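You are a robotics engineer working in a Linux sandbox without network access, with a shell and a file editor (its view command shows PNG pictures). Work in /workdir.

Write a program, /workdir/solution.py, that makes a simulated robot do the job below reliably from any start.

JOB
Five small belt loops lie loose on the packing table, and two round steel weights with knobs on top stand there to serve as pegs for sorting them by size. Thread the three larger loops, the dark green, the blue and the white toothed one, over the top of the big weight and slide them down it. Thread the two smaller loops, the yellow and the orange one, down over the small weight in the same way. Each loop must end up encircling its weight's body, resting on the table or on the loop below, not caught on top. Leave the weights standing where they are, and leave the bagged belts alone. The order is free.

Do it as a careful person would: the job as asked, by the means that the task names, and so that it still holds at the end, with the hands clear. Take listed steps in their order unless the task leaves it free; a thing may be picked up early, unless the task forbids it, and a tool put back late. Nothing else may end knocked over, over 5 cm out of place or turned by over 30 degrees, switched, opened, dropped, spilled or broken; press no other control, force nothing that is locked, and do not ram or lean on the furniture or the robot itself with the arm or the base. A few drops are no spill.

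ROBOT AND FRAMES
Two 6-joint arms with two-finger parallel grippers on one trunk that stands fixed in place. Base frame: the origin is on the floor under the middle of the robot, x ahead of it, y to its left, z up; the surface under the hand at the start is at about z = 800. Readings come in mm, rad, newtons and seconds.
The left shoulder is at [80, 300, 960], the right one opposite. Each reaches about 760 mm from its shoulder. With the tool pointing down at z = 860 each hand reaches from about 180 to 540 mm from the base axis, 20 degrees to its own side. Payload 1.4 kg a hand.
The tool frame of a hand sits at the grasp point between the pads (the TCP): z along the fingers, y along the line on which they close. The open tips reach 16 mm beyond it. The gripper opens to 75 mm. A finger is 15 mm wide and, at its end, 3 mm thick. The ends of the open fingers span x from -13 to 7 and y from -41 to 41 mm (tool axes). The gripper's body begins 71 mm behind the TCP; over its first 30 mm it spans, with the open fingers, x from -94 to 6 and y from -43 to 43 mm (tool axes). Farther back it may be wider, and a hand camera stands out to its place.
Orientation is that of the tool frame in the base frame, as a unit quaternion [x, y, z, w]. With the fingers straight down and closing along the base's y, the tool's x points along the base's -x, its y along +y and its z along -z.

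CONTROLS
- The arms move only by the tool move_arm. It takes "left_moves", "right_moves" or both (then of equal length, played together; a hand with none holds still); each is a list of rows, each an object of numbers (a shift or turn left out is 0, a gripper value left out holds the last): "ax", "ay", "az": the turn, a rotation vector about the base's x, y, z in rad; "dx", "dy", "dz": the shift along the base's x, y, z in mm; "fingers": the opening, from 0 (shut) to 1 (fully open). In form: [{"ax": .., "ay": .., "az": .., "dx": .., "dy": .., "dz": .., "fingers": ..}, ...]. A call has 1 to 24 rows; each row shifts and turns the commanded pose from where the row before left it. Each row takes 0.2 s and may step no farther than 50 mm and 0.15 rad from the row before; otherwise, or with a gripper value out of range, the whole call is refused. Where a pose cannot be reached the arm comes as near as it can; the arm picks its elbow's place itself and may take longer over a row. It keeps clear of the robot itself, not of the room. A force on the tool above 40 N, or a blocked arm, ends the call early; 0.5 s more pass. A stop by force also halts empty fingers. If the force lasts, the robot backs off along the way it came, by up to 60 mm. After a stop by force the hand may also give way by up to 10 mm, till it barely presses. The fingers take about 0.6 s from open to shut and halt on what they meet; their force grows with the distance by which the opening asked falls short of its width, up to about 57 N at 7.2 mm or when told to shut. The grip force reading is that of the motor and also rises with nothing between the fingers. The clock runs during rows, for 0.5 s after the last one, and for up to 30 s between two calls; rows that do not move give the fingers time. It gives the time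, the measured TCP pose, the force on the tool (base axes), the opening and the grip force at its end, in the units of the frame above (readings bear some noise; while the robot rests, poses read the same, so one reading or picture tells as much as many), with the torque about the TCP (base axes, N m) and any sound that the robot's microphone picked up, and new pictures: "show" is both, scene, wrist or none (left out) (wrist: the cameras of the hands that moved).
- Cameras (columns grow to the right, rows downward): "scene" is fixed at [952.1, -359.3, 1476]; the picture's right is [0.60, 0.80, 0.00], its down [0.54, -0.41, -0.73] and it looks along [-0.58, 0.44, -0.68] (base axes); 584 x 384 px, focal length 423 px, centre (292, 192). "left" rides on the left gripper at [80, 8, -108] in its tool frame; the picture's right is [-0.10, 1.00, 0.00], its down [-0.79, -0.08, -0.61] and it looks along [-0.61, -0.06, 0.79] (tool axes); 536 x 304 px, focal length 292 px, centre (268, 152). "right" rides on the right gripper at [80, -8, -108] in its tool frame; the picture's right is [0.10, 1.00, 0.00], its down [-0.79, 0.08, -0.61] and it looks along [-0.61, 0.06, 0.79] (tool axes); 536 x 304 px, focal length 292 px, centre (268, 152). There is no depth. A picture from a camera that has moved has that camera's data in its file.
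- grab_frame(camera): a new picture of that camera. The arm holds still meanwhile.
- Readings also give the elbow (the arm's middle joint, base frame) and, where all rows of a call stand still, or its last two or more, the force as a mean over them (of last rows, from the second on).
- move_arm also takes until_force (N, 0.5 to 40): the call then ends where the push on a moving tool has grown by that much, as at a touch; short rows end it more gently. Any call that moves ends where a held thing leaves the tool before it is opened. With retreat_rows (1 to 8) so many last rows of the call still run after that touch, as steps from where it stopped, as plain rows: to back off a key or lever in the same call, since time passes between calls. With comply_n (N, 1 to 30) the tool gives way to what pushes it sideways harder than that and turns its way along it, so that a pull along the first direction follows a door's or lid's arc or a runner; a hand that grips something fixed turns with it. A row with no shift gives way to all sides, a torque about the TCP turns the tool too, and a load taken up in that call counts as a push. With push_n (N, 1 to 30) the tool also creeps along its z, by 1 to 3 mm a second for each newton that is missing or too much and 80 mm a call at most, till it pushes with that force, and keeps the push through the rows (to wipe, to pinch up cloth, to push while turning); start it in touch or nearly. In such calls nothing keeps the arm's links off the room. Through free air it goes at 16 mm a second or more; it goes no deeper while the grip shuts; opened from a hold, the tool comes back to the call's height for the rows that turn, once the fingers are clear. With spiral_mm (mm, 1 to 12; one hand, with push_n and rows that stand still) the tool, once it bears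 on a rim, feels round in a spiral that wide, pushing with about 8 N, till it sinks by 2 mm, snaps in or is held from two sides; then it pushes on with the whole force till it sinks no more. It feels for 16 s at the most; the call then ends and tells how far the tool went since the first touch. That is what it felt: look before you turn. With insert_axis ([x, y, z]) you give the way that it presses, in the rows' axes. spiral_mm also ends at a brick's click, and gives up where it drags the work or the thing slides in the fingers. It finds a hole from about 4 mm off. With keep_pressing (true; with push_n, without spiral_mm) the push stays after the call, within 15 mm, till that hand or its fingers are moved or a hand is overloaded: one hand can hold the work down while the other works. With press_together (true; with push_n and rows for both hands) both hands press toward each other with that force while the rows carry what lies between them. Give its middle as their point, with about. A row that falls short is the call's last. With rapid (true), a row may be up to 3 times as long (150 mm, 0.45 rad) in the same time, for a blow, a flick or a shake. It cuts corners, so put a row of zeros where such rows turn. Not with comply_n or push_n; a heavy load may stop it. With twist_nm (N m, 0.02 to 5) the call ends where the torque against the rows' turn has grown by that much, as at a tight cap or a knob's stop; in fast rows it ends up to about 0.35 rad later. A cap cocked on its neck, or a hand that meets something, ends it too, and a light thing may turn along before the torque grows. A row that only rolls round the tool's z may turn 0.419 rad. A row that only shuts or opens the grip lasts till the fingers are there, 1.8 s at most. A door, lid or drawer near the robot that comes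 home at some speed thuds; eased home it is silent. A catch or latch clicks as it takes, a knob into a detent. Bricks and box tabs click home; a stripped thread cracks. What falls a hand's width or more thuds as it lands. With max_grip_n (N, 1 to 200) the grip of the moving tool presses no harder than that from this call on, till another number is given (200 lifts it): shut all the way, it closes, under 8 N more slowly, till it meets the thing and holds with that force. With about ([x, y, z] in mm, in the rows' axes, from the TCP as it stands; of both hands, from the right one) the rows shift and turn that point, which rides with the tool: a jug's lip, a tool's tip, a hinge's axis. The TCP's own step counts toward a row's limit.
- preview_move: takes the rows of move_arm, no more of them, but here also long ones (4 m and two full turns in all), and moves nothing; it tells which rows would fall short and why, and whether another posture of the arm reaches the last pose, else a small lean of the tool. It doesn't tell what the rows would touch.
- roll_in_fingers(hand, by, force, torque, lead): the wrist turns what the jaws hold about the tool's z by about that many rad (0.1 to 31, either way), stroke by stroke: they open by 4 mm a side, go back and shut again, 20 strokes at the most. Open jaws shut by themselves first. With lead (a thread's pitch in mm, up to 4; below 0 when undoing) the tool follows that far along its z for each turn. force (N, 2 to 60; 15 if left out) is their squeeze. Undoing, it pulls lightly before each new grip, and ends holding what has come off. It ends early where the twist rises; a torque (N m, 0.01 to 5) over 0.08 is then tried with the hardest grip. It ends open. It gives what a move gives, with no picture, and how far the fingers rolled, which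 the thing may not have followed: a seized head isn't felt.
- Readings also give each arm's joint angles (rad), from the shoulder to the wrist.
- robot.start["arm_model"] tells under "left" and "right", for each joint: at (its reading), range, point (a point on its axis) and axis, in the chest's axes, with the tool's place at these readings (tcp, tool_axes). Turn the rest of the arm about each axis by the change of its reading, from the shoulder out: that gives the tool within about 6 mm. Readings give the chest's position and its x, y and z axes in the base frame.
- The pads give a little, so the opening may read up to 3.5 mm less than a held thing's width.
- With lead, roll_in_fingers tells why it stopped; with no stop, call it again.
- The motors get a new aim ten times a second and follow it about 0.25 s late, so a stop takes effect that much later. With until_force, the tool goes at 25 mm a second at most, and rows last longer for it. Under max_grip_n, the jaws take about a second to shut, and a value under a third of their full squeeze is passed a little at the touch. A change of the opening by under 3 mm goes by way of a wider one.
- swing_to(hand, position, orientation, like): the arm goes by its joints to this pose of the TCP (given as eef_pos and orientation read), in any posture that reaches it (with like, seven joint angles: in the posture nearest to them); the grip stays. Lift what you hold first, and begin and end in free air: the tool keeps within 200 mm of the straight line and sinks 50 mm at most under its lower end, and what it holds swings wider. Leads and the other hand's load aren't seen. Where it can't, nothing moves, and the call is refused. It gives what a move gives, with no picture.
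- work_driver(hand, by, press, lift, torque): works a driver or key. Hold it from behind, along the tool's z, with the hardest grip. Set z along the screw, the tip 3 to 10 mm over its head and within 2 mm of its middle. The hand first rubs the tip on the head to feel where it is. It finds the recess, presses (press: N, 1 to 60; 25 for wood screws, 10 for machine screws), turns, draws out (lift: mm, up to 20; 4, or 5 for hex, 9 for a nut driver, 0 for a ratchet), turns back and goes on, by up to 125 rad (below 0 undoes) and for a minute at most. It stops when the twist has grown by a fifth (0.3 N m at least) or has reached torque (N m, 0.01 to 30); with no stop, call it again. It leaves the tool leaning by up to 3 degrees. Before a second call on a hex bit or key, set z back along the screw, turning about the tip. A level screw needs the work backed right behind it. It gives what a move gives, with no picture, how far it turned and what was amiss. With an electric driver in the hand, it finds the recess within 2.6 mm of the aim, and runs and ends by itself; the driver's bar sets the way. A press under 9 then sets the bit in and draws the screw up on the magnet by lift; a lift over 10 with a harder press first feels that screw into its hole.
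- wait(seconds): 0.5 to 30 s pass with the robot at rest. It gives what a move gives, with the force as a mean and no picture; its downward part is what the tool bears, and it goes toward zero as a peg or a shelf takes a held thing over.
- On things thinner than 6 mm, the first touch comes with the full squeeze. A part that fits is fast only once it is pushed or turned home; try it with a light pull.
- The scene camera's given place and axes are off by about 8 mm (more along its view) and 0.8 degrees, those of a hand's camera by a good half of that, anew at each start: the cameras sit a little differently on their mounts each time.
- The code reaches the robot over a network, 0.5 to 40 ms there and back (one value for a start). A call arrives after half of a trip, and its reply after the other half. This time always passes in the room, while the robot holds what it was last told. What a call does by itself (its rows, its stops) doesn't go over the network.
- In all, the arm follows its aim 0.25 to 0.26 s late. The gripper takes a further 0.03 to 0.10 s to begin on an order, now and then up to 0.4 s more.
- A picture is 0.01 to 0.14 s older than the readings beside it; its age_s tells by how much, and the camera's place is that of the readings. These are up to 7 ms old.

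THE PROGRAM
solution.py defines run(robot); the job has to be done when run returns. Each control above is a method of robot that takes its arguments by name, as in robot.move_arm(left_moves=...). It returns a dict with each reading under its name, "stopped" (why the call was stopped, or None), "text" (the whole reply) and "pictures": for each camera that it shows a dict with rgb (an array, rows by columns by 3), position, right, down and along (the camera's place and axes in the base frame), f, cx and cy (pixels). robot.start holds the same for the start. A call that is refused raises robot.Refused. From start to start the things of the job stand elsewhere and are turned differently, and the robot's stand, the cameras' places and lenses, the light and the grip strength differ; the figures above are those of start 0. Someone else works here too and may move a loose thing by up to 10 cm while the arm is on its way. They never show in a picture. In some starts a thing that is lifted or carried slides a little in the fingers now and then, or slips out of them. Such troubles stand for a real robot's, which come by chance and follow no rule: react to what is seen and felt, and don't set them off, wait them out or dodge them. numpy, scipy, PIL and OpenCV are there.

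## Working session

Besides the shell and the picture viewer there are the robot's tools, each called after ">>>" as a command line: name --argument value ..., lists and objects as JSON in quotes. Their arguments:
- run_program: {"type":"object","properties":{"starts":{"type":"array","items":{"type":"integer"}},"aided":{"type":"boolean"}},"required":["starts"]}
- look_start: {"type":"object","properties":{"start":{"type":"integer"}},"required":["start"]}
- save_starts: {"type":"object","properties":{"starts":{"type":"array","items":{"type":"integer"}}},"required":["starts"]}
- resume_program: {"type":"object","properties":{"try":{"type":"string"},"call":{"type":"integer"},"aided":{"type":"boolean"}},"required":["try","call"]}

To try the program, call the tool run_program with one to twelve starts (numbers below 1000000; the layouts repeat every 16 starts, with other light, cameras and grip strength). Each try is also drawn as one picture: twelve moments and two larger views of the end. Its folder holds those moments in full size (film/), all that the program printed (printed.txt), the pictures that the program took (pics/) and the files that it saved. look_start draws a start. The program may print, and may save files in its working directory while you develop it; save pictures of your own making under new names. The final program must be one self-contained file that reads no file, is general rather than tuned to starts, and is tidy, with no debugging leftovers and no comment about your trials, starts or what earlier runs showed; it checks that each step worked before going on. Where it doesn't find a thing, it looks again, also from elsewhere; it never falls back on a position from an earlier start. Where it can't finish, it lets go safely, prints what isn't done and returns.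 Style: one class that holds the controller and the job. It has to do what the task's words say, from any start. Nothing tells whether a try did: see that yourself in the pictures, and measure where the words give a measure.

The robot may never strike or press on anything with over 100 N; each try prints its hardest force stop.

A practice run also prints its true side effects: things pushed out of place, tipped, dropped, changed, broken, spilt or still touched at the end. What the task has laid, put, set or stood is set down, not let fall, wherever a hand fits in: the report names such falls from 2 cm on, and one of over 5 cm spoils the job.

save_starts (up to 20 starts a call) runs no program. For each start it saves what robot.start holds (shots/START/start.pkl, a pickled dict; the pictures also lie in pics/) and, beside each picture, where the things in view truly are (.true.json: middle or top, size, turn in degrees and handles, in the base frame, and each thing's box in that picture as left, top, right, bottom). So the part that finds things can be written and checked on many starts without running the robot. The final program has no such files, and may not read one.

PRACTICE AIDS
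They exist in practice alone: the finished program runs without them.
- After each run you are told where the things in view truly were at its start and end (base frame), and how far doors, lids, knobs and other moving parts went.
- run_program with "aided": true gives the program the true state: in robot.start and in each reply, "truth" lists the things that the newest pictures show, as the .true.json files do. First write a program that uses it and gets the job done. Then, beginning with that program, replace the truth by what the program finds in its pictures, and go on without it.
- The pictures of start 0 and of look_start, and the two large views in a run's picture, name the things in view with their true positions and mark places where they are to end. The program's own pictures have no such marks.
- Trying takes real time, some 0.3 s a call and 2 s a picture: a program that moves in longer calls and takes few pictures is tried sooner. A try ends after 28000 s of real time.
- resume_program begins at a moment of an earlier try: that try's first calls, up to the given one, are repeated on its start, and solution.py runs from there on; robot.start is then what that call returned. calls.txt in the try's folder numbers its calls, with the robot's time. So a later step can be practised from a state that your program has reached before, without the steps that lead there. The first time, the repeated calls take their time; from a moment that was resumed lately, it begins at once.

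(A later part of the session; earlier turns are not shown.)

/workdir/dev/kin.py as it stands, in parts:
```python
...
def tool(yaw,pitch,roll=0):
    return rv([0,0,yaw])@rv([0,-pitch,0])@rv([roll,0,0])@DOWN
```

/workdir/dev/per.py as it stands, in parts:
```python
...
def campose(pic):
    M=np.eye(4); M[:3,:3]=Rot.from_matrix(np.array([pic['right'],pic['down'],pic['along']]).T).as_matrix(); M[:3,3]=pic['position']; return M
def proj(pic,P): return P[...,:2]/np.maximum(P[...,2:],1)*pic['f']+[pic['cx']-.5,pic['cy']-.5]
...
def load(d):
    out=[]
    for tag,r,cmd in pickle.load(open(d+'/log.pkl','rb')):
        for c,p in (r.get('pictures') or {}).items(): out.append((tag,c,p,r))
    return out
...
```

View /workdir/view/s.png

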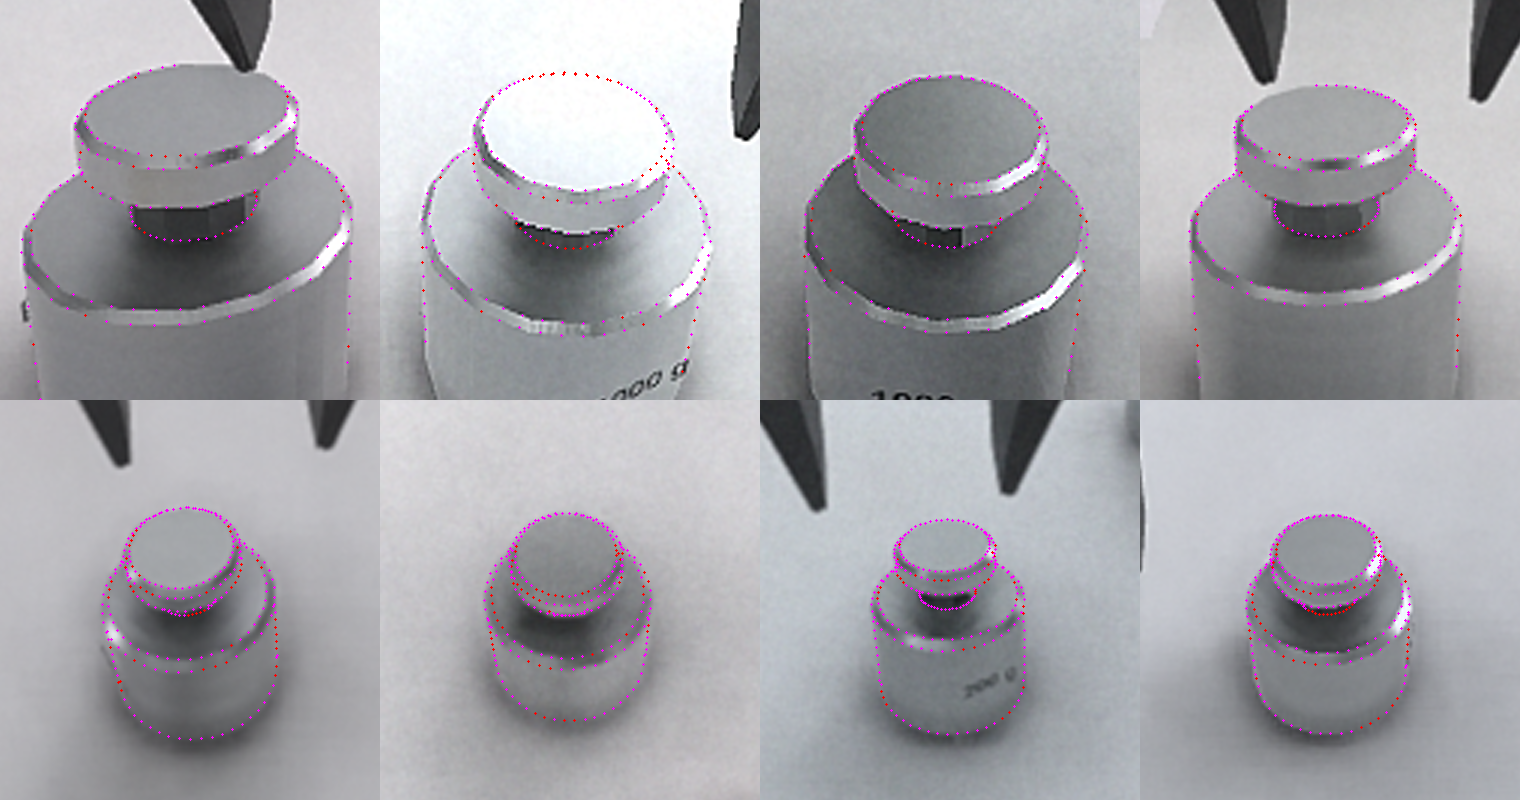

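```bash
mkdir -p /workdir/src; cd /workdir/src; cat > a_head.py <<'EOF'
"""Sort five belt loops onto two check weights.

Each loop is pinched by its wall, carried over its weight and lowered under
the hand camera, which sees loop and weight together. Lengths are in mm, poses
are 4 x 4 matrices, and a thing's frame lies in the middle of its underside.
"""
import cv2
import numpy as np
from numpy.linalg import inv, norm
from scipy.spatial.transform import Rotation

TABLE = 800.0
HANDS = {"left": 1, "right": -1}

# Outer half axes, height, wall thickness, hue in degrees, weight; in the order of work.
LOOPS = {
    "blue": dict(axes=(45, 45), height=15.5, wall=2.3, hue=212, weight="big"),
    "white": dict(axes=(45, 45), height=16.0, wall=3.7, hue=215, weight="big"),
    "green": dict(axes=(41.5, 24.7), height=12.6, wall=2.3, hue=140, weight="big"),
    "orange": dict(axes=(27, 27), height=7.6, wall=2.3, hue=22, weight="small"),
    "yellow": dict(axes=(30, 30), height=11.8, wall=2.3, hue=48, weight="small"),
}
# Radius and height of the rims of a weight: foot, shoulder, neck and knob.
RIMS = np.array([(28.9, 1.5), (28.9, 42.4), (27.3, 44.1), (11.2, 44.6), (11.2, 57.2),
                 (18.7, 57.3), (18.7, 64.3), (17.0, 66.0)])
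WEIGHTS = {name: dict(axes=(28.9 * scale,) * 2, height=66 * scale, shoulder=44.1 * scale,
                      knob=18.7 * scale, rims=RIMS * scale)
           for name, scale in (("big", 1.0), ("small", 0.585))}
THINGS = {**LOOPS, **WEIGHTS}

DOWN = np.diag([-1.0, 1.0, -1.0, 1.0])
TIP = np.array([7.0, 0.0, 16.0])    # the corner of the fingertips that is lowest when the tool leans
TRAVEL = TABLE + 88                 # height at which the fingertips pass over everything
GAPE = 28.0                         # opening with which the fingers straddle a wall


def rigid(shift=(0, 0, 0), turn=(0, 0, 0)):
    """Pose, or stack of poses, from shifts and rotation vectors."""
    shift, turn = np.broadcast_arrays(np.array(shift, float), np.array(turn, float))
    pose = np.tile(np.eye(4), shift.shape[:-1] + (1, 1))
    matrices = Rotation.from_rotvec(np.array(turn).reshape(-1, 3)).as_matrix()
    pose[..., :3, :3] = matrices.reshape(shift.shape + (3,))
    pose[..., :3, 3] = shift
    return pose


def offset(pose, origin):
    """Shift and rotation vector, in base axes, that lead from origin to pose."""
    turn = pose[..., :3, :3] @ origin[..., :3, :3].swapaxes(-1, -2)
    turn = Rotation.from_matrix(turn.reshape(-1, 3, 3)).as_rotvec().reshape(turn.shape[:-1])
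    return np.concatenate([pose[..., :3, 3] - origin[..., :3, 3], turn], axis=-1)


def displaced(pose, change):
    """The pose shifted and turned about its own origin: the inverse of offset."""
    change = np.asarray(change, float)
    result = rigid(turn=change[..., 3:]) @ pose
    result[..., :3, 3] = pose[..., :3, 3] + change[..., :3]
    return result


def apply(pose, points):
    return points @ pose[..., :3, :3].swapaxes(-1, -2) + pose[..., None, :3, 3]


def ramp(value, low, high):
    return np.clip((value - low) / (high - low), 0, 1)


def sample(image, pixels):
    """Bilinear samples of an image at a two-dimensional array of (column, row) pairs."""
    return cv2.remap(image, pixels.astype(np.float32), None, cv2.INTER_LINEAR)


class Setback(Exception):
    """A step did not work out; the message tells how."""


class LoopSorter:
EOF
cat > b_vision.py <<'EOF'
    # ---------------------------------------------------------------- shapes

    @staticmethod
    def distance(name, points):
        """Rough signed distance from points, in a thing's frame, to that thing."""
        thing = THINGS[name]
        x, y, z = np.moveaxis(points, -1, 0)
        if name in WEIGHTS:
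            beside = np.hypot(x, y) - np.interp(z, thing["rims"][:, 1], thing["rims"][:, 0])
            over_body = np.maximum(np.hypot(x, y) - thing["axes"][0], z - thing["shoulder"])
            beside = np.where(z > thing["shoulder"], np.minimum(beside, over_body), beside)
        else:
            a, b = thing["axes"]
            scale = np.hypot(x / a, y / b) + 1e-9
            outside = (scale - 1) * scale / (np.hypot(x / a ** 2, y / b ** 2) + 1e-9 / b)
            beside = np.maximum(outside, -outside - thing["wall"])
        return np.maximum(beside, np.maximum(z - thing["height"], -z))

    @staticmethod
    def thickness(up):
        """Thickness of a finger at this distance from its end."""
        return 3 + 0.4 * up + 0.3 * np.maximum(up - 20, 0)

    @staticmethod
    def contour(name, eye):
        """Edge points of a thing seen from eye, in its frame.

        Rows hold the point, a point farther along the edge, a point on the edge's coloured
        side, and the cue that marks this side: 0 none, 1 the hue, 2 the hue or the dark lining.
        """
        thing = THINGS[name]
        a, b = thing["axes"]

        def at(angle, inset, z):
            return np.c_[(a - inset) * np.cos(angle), (b - inset) * np.sin(angle), z + 0 * angle]

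        if name in WEIGHTS:
            rims = [(a - r, z, 0, 0, (0, 0)) for r, z in thing["rims"]]
            flank, flank_cue = thing["rims"][1, 1], 0
        else:
            flank, wall = thing["height"], thing["wall"]
            if name == "white":
                inset, cues, flank_cue = wall, [(0, -1), (-1, 0), (0, 1), (-1, 1)], 0
            else:
                inset, cues, flank_cue = wall / 2, [(1, -1), (-1, 2), (1, -1), (-1, 2)], 1
            rims = [(d, z, inset, abs(z - 1.2), cue) for (d, z), cue in
                    zip([(0, 0), (0, flank), (wall, flank), (wall, 0)], cues)]
        rows = []
        for inset, z, marked_inset, marked_z, (near_cue, far_cue) in rims:
            count = int(np.clip(60 * (a - inset) / a, 24, 60))
            angle = (np.arange(count) + 0.5) * 2 * np.pi / count
            point, ahead = at(angle, inset, z), at(angle + 0.02, inset, z)
            cue = np.where(np.cross(ahead - point, eye - point)[:, 2] < 0, near_cue, far_cue)
            rows.append(np.c_[point, ahead, at(angle, marked_inset, marked_z), cue][cue >= 0])
        half = np.arccos(min(1, 1 / np.hypot(eye[0] / a, eye[1] / b)))
        z = np.linspace(0.15, 0.85, max(2, int(8 * flank / a))) * flank
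        for side in (-half, half):
            angle = np.arctan2(eye[1] / b, eye[0] / a) + side + 0 * z
            rows.append(np.c_[at(angle, 0, z), at(angle, 0, z + 1), at(angle, 1, z), flank_cue + 0 * z])
        return np.vstack(rows)

    # ---------------------------------------------------------------- seeing

    def view(self, picture, hand=None):
        """A picture in the table's white, with the best known pose of its camera."""
        rgb = picture["rgb"].astype(np.float32)
        grey = rgb.mean(axis=2)
        plain = (np.ptp(rgb, axis=2) < 0.2 * (grey + 20)) & (grey >= np.percentile(grey, 55))
        image = cv2.GaussianBlur(rgb / np.median(rgb[plain], axis=0), (0, 0), 0.7)
        pose = rigid(picture["position"])
        axes = np.c_[picture["right"], picture["down"], picture["along"]]
        pose[:3, :3] = Rotation.from_matrix(axes).as_matrix()
        view = dict(image=image, hsv=cv2.cvtColor(image, cv2.COLOR_RGB2HSV), pose=pose, hand=hand,
                    f=picture["f"], centre=np.array([picture["cx"], picture["cy"]]) - 0.5)
        if hand:
            view["tool"] = self.tool(hand)
            view["pose"] = view["tool"] @ inv(self.measured(hand)) @ pose
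        return view

    @staticmethod
    def project(view, points):
        local = apply(inv(view["pose"]), points)
        return view["f"] * local[..., :2] / np.maximum(local[..., 2:], 1) + view["centre"]

    @staticmethod
    def cues(view, name):
        """Two maps: where the picture has the thing's hue, and where that or a dark lining."""
        if name not in view:
            hue, saturation, value = cv2.split(view["hsv"])
            tint = 0 * hue
            if name in LOOPS:
                away = np.abs((hue - LOOPS[name]["hue"] + 180) % 360 - 180)
                tint = ramp(saturation, 0.15, 0.35) * ramp(value, 0.1, 0.2) * ramp(away, 24, 12)
            view[name] = np.dstack([tint, np.maximum(tint, ramp(value, 0.42, 0.25))])
        return view[name]

    def outline(self, view, name, pose, occlusion=True):
        """Visible edge points of a thing: base points, pixels, outward normals and cues."""
        eye = view["pose"][:3, 3]
        rows = self.contour(name, apply(inv(pose), eye[None])[0])
        points, ahead, marked = (apply(pose, rows[:, i:i + 3]) for i in (0, 3, 6))
        pixels = self.project(view, points)
        normals = (self.project(view, ahead) - pixels)[:, ::-1] * (1, -1)
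        normals /= norm(normals, axis=1, keepdims=True) + 1e-9
        normals[((self.project(view, marked) - pixels) * normals).sum(axis=1) > 0] *= -1
        toward = (eye - points) / norm(eye - points, axis=1, keepdims=True)
        rays = points[:, None] + toward[:, None] * np.arange(1.5, 110, 0.9)[:, None]
        seen = self.distance(name, apply(inv(pose), rays)).min(axis=1) > -0.3
        if occlusion:
            size = view["image"].shape[1::-1]
            seen &= ((pixels > 4) & (pixels < np.subtract(size, 5))).all(axis=1)
            for other, place in self.place.items():
                if other != name and norm(place[:3, 3] - pose[:3, 3]) < 160:
                    seen &= self.distance(other, apply(inv(place), rays)).min(axis=1) > 0.6
        if occlusion and view["hand"]:
            rays = eye - toward[:, None] * np.minimum(
                np.arange(30, 160, 2.0), norm(eye - points, axis=1)[:, None])[..., None]
            x, y, z = np.moveaxis(apply(inv(view["tool"]), rays), -1, 0)
            up, out = TIP[2] + 3 - z, np.abs(y) - self.opening(view["hand"]) / 2
            finger = (out > -3) & (out < self.thickness(up) + 2) | (up > 80)
            seen &= ~(finger & (up > 0) & (x < TIP[0] + 3) & (x > -8 - up)).any(axis=1)
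        return points[seen], pixels[seen], normals[seen], rows[seen, 9].astype(int)

    def edges(self, view, name, pixels, normals, cue, reach):
        """For each outline point, the offset to the fitting edge within reach, and its weight."""
        steps = np.arange(-reach - 2.5, reach + 2.6, 0.5)
        lines = pixels[:, None] + normals[:, None] * steps[:, None]
        across = 1.5 * (normals[:, ::-1] * (1, -1))[:, None]
        colour, mark = (sum(sample(image, lines + side * across) for side in (-1, 0, 1)) / 3
                        for image in (view["image"], self.cues(view, name)))
        each, steps = np.arange(len(pixels)), steps[5:-5]
        mark = mark[each, :, np.maximum(cue - 1, 0)]
        gate = np.where(cue[:, None] > 0, ramp(mark[:, :-10] - mark[:, 10:], 0.15, 0.65), 1)
        trend = colour[:, 8:] - colour[:, :-8]
        trend /= np.sqrt(3) * norm(trend, axis=2, keepdims=True) + 1e-6
        slope = np.maximum(((colour[:, 5:-3] - colour[:, 3:-5]) * trend).sum(axis=2), 0)
        before, middle, after = slope[:, :-2], slope[:, 1:-1], slope[:, 2:]
        strength = np.where(cue[:, None] > 0, middle, np.sqrt(np.minimum(middle, 0.08)))
        merit = gate * strength * (middle > before) * (middle >= after) * np.exp(-(steps / reach) ** 2)
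        best = each, merit.argmax(axis=1)
        bend = np.minimum(before[best] - 2 * middle[best] + after[best], -1e-9)
        shift = steps[best[1]] + np.clip(0.25 * (before[best] - after[best]) / bend, -0.5, 0.5)
        weight = np.where(cue > 0, ramp(middle[best], 0.015, 0.055), ramp(middle[best], 0.005, 0.02))
        return shift, weight * gate[best] * (merit[best] > 0)

    def refine(self, view, name, pose, prior, spread, reaches):
        """Pull a thing's outline onto the edges; gives the pose and the share that fits."""
        for reach in reaches:
            points, pixels, normals, cue = self.outline(view, name, pose)
            if len(points) < 30:
                return pose, 0.0
            shift, weight = self.edges(view, name, pixels, normals, cue, reach)
            trust = weight * np.where(cue > 0, 1, 0.6 * (reach < 6))
            pull = np.stack([((self.project(view, points + 0.1 * axis) - pixels) * normals).sum(axis=1)
                             for axis in np.eye(3)], axis=1) / 0.1
            jacobian = np.c_[pull, np.cross(points - pose[:3, 3], pull)]
            change = np.zeros(6)
            for _ in range(8):
                rest = shift - jacobian @ change
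                weighted = jacobian.T * trust / (1 + (rest / (0.4 * reach)) ** 2)
                change = np.linalg.solve(weighted @ jacobian + np.diag(spread ** -2),
                                         weighted @ shift - offset(pose, prior) / spread ** 2)
            pose = displaced(pose, change)
        slack = np.where((name == "white") & (cue > 0), 2.0, 1.2)
        return pose, float((weight * np.exp(-(rest / slack) ** 2)).sum() / (len(points) + 10))

    def search(self, view, name, prior, spread):
        """The few shifts of the prior pose at which the outline runs best along edges."""
        points, _, normals, cue = self.outline(view, name, prior, occlusion=False)
        pixel = norm(prior[:3, 3] - view["pose"][:3, 3]) / view["f"]
        tint, lined = cv2.split(self.cues(view, name))
        if name in LOOPS:
            points, normals = points[cue > 0], normals[cue > 0]
            blur = float(np.clip(1.5 / pixel, 1, 3))
            nearby = cv2.dilate(tint, np.ones((int(20 / pixel) + 1,) * 2))
            field = cv2.GaussianBlur(tint if name == "white" else lined * nearby, (0, 0), blur)
        else:
            field = view["image"].mean(axis=2)
        slopes = np.dstack([cv2.Sobel(field, -1, 1, 0), cv2.Sobel(field, -1, 0, 1)]) / 8
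        if name in WEIGHTS:
            foreign = np.maximum(lined, ramp(view["hsv"][..., 1], 0.2, 0.35))
            slopes *= 1 - cv2.dilate(foreign, np.ones((5, 5)))[..., None]
        shifts = self.random.standard_normal((6000, 3)) * spread[:3]
        slopes = sample(slopes, self.project(view, points + shifts[:, None]))
        along = (slopes * normals).sum(axis=2)
        if name in LOOPS:
            score = np.clip(-5 * blur * along, 0, 1).mean(axis=1)
        else:
            score = (along ** 2 / ((slopes ** 2).sum(axis=2) + 0.008 ** 2)).mean(axis=1)
        score -= 0.005 * ((shifts / spread[:3]) ** 2).sum(axis=1)
        centres, found = self.project(view, prior[:3, 3] + shifts), []
        for _ in range(3):
            best = score.argmax()
            found.append(rigid(shifts[best]) @ prior)
            score[norm(centres - centres[best], axis=1) < 4] = -np.inf
        return found

    def match(self, view, name, prior, spread):
        """Best pose of a thing near the prior one, and the share of its outline that fits."""
        spread = np.array(spread, float)
        pixel = norm(prior[:3, 3] - view["pose"][:3, 3]) / view["f"]
        reaches = (3, 2, 2, 1.5) if name in WEIGHTS or pixel > 1.2 else (12, 8, 5, 3, 2, 1.5)
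        fits = [self.refine(view, name, pose, prior, spread, reaches)
                for pose in [prior] + self.search(view, name, prior, spread)]
        return max(fits, key=lambda fit: fit[1] - 0.003 * norm(offset(fit[0], prior) / spread) ** 2)

    def bare(self, view):
        """Map of where the picture shows nothing but table."""
        _, saturation, value = cv2.split(view["hsv"])
        return ramp(saturation, 0.25, 0.12) * ramp(value, 0.45, 0.65)

    def discover(self, view, name):
        """Look for a thing all over the table; gives its pose or None."""
        thing, cell = THINGS[name], 4.0
        grid = np.stack(np.meshgrid(np.arange(180, 880, cell), np.arange(-560, 560, cell),
                                    [TABLE + thing["height"] / 2]), axis=-1)[:, :, 0]
        pixels = self.project(view, grid)
        bare = sample(self.bare(view), pixels)
        if name in LOOPS:
            likeness = sample(self.cues(view, name), pixels)[..., 0]
        else:
            _, saturation, value = cv2.split(sample(view["hsv"], pixels))
            level = cv2.morphologyEx(value, cv2.MORPH_CLOSE, np.ones((35, 35)))
            likeness = ramp(value / (level + 1e-3), 0.92, 0.7) * ramp(value, 0.25, 0.4)
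            likeness *= ramp(saturation, 0.25, 0.12)
        size = thing["axes"][0] / cell
        inside = sample(np.ones_like(view["hsv"][..., 0]), pixels)
        around = (cv2.GaussianBlur(bare, (0, 0), size + 4)
                  / (cv2.GaussianBlur(inside, (0, 0), size + 4) + 1e-3))
        score = cv2.GaussianBlur(likeness, (0, 0), 0.8 * size) * ramp(around, 0.5, 0.8)
        for other, place in self.place.items():
            if other != name and (name in WEIGHTS or {name, other} == {"white", "blue"}):
                if other in WEIGHTS or other not in self.threaded:
                    score[norm(grid[..., :2] - place[:2, 3], axis=-1) < THINGS[other]["axes"][0]] = 0
        loose = (8, 0.04) if view["hand"] else (4, 0.01)
        best, floor = (None, 0.0), max(0.01, 0.25 * score.max())
        while score.max() > floor and best[1] < 0.7:
            spot = grid.reshape(-1, 3)[score.argmax()]
            score[norm(grid - spot, axis=-1) < thing["axes"][0] + 20] = 0
            for yaw in np.arange(0, np.pi, np.pi / 6) if name == "green" else [0]:
                prior = rigid([*spot[:2], TABLE], [0, 0, yaw])
                spread = [14, 14, loose[0], loose[1], loose[1], 0.3 if name == "green" else 1e-3]
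                best = max(best, self.match(view, name, prior, spread), key=lambda fit: fit[1])
        self.share = best[1]
        return best[0] if best[1] > 0.45 else None

EOF
cd ..; cat > dev/t_scene.py <<'EOF'
import sys,glob,json,pickle,time,os
src=open('src/a_head.py').read()+open('src/b_vision.py').read()
exec(src)
sys.path.insert(0,'dev'); from per import key
np.set_printoptions(precision=1,suppress=True,linewidth=200)
def cases(args):
    for d in args:
        if os.path.exists(d+'/start.pkl'):
            st=pickle.load(open(d+'/start.pkl','rb')); yield d,st['pictures']['scene'],json.load(open(glob.glob(d+'/pics/*scene*.true.json')[0]))['things']
        else:
            for tag,r,cmd in pickle.load(open(d+'/log.pkl','rb')):
                if tag=='clear': yield d,r['pictures']['scene'],r['truth']
for d,pic,tr in cases(sys.argv[1:]):
    S=LoopSorter.__new__(LoopSorter); S.place={}; S.threaded=[]; S.random=np.random.default_rng(0)
    t0=time.time(); v=S.view(pic); T={key(t):t for t in tr if key(t)}; out=[]; E={}; Q={}
    for k in THINGS:
        p=S.discover(v,k); Q[k]=S.share
        if p is not None:
            S.place[k]=p
            if k in T: E[k]=p[:2,3]-T[k]['centre'][:2]
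    med=np.median(list(E.values()),axis=0)
    for k in THINGS:
        out.append('%s %.2f %s'%(k[:3],Q[k],'%.0f'%norm(E[k]-med) if k in E else ('FALSE?' if k in S.place else 'MISS' if k in T else '-')))
    y=(np.degrees(np.arctan2(*S.place['green'][1::-1,0]))-T['green']['yaw']+90)%180-90 if 'green' in E else 99
    print(d[-7:],med,'|'.join(out),'yaw %.0f'%y,'%.0fs'%(time.time()-t0))
EOF
python3 dev/t_scene.py runs/018_start* & python3 dev/t_scene.py shots/{0..15} > /tmp/o2; wait; cat /tmp/o2
```

```text
start21 [4.8 1.4] blu 0.53 2|whi 0.49 7|gre 0.43 MISS|ora 0.42 MISS|yel 0.47 1|big 0.67 1|sma 0.74 3 yaw 99 22s
start21 [4.6 1.9] blu 0.53 1|whi 0.49 6|gre 0.44 MISS|ora 0.43 MISS|yel 0.44 MISS|big 0.68 1|sma 0.75 4 yaw 99 22s
start34 [-5.1 -3.7] blu 0.58 2|whi 0.59 2|gre 0.52 1|ora 0.37 MISS|yel 0.55 1|big 0.72 2|sma 0.80 2 yaw -0 12s
start34 [-5.2 -3.7] blu 0.57 2|whi 0.59 3|gre 0.53 1|ora 0.36 MISS|yel 0.54 1|big 0.68 1|sma 0.80 2 yaw -0 18s
start47 [25.6 -1.4] blu 0.70 7|whi 0.63 1|gre 0.73 4|ora 0.34 MISS|yel 0.64 2|big 0.77 2|sma 0.82 2 yaw -0 5s
start47 [25.4 -1.2] blu 0.70 6|whi 0.65 2|gre 0.73 4|ora 0.34 MISS|yel 0.63 1|big 0.77 2|sma 0.82 2 yaw -0 4s
_start8 [ 5.9 25.8] blu 0.40 MISS|whi 0.56 139|gre 0.19 MISS|ora 0.18 MISS|yel 0.39 MISS|big 0.73 0|sma 0.79 5 yaw 99 12s
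_start8 [ 6.1 25.6] blu 0.40 MISS|whi 0.56 139|gre 0.20 MISS|ora 0.19 MISS|yel 0.39 MISS|big 0.73 0|sma 0.79 5 yaw 99 17s
shots/0 [-0.8 14.4] blu 0.70 1|whi 0.62 1|gre 0.71 1|ora 0.40 MISS|yel 0.65 5|big 0.78 1|sma 0.80 4 yaw -0 5s
shots/1 [4.3 4.6] blu 0.65 0|whi 0.61 0|gre 0.46 0|ora 0.28 MISS|yel 0.59 0|big 0.71 4|sma 0.82 1 yaw -1 12s
shots/2 [-15.3  10.9] blu 0.72 2|whi 0.64 0|gre 0.64 2|ora 0.52 5|yel 0.64 3|big 0.71 5|sma 0.80 2 yaw -1 10s
shots/3 [12.9  5.2] blu 0.64 1|whi 0.62 1|gre 0.58 1|ora 0.31 MISS|yel 0.54 0|big 0.71 2|sma 0.73 1 yaw -1 16s
shots/4 [-3.1 -0.7] blu 0.74 1|whi 0.64 2|gre 0.74 1|ora 0.71 1|yel 0.70 0|big 0.78 3|sma 0.74 1 yaw 0 3s
shots/5 [-2.4 11.3] blu 0.71 0|whi 0.68 2|gre 0.77 1|ora 0.55 1|yel 0.66 2|big 0.74 3|sma 0.82 2 yaw 0 4s
shots/6 [-7.7  4.1] blu 0.54 3|whi 0.65 1|gre 0.57 4|ora 0.44 MISS|yel 0.54 2|big 0.71 1|sma 0.75 5 yaw -0 13s
shots/7 [13.2 -2.8] blu 0.64 6|whi 0.57 5|gre 0.61 8|ora 0.45 6|yel 0.51 0|big 0.67 4|sma 0.67 0 yaw 2 21s
shots/8 [ 5.3 26.6] blu 0.39 MISS|whi 0.54 141|gre 0.21 MISS|ora 0.18 MISS|yel 0.37 MISS|big 0.71 0|sma 0.77 4 yaw 99 14s
shots/9 [-13.2   4.5] blu 0.54 3|whi 0.58 0|gre 0.36 MISS|ora 0.27 MISS|yel 0.56 1|big 0.72 2|sma 0.77 4 yaw 99 10s
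hots/10 [-17.5  28. ] blu 0.35 MISS|whi 0.52 3|gre 0.21 MISS|ora 0.31 MISS|yel 0.50 2|big 0.74 4|sma 0.83 4 yaw 99 15s
hots/11 [ 16.9 -10.9] blu 0.48 1|whi 0.52 126|gre 0.36 MISS|ora 0.24 MISS|yel 0.44 MISS|big 0.74 0|sma 0.76 0 yaw 99 14s
hots/12 [39.4  0.2] blu 0.72 3|whi 0.65 5|gre 0.77 5|ora 0.51 0|yel 0.66 1|big 0.77 2|sma 0.80 1 yaw -0 4s
hots/13 [-18.5  29.6] blu 0.67 8|whi 0.56 5|gre 0.70 8|ora 0.42 MISS|yel 0.66 9|big 0.74 3|sma 0.86 14 yaw -0 5s
hots/14 [-4.2 -2.9] blu 0.59 4|whi 0.59 1|gre 0.43 MISS|ora 0.44 MISS|yel 0.50 0|big 0.65 0|sma 0.71 3 yaw 99 21s
hots/15 [-9.6  0.1] blu 0.65 4|whi 0.62 150|gre 0.57 6|ora 0.19 MISS|yel 0.54 3|big 0.73 3|sma 0.81 7 yaw 0 14s
```

```bash
cd /workdir; ls src dev | head -50; cat > dev/t_crop.py <<'EOF'
import sys,glob,json,pickle
exec(open('src/a_head.py').read()+open('src/b_vision.py').read())
sys.path.insert(0,'dev'); from per import key
rows=[]
for n in (8,10,15):
    d='shots/%d'%n; pic=pickle.load(open(d+'/start.pkl','rb'))['pictures']['scene']; T={key(t):t for t in json.load(open(glob.glob(d+'/pics/*scene*.true.json')[0]))['things'] if key(t)}
    S=LoopSorter.__new__(LoopSorter); v=S.view(pic); r1=[];r2=[]
    for k in LOOPS:
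        b=T[k]['box']; x,y=(b[0]+b[2])//2,(b[1]+b[3])//2
        cut=lambda a:cv2.resize(cv2.copyMakeBorder(a,30,30,30,30,cv2.BORDER_CONSTANT)[y+8:y+52,x+4:x+56],None,fx=5,fy=5,interpolation=cv2.INTER_NEAREST)
        r1.append(cut(pic['rgb'][...,::-1].copy())); c=S.cues(v,k); r2.append(cut((np.dstack([c[...,1],c[...,0],c[...,0]])*255).astype(np.uint8)))
    rows+=[np.hstack(r1),np.hstack(r2)]
cv2.imwrite('view/s.png',cv2.resize(np.vstack(rows),None,fx=.8,fy=.8))
EOF
python3 dev/t_crop.py
```

```text
dev:
base.py
cal1.pkl
cal1.py
cal2.pkl
cal2.py
cal3.py
cal4.py
crop.py
e1.py
e10.py
e11.py
e12.py
e13.py
e2.py
e3.py
e4.py
e5.py
e6.py
e7.py
e8.py
e9.py
fr.py
kin.py
mk.sh
per.py
sheet.py
show.sh
t_scene.py
vis0.py

src:
a_head.py
b_vision.py
```

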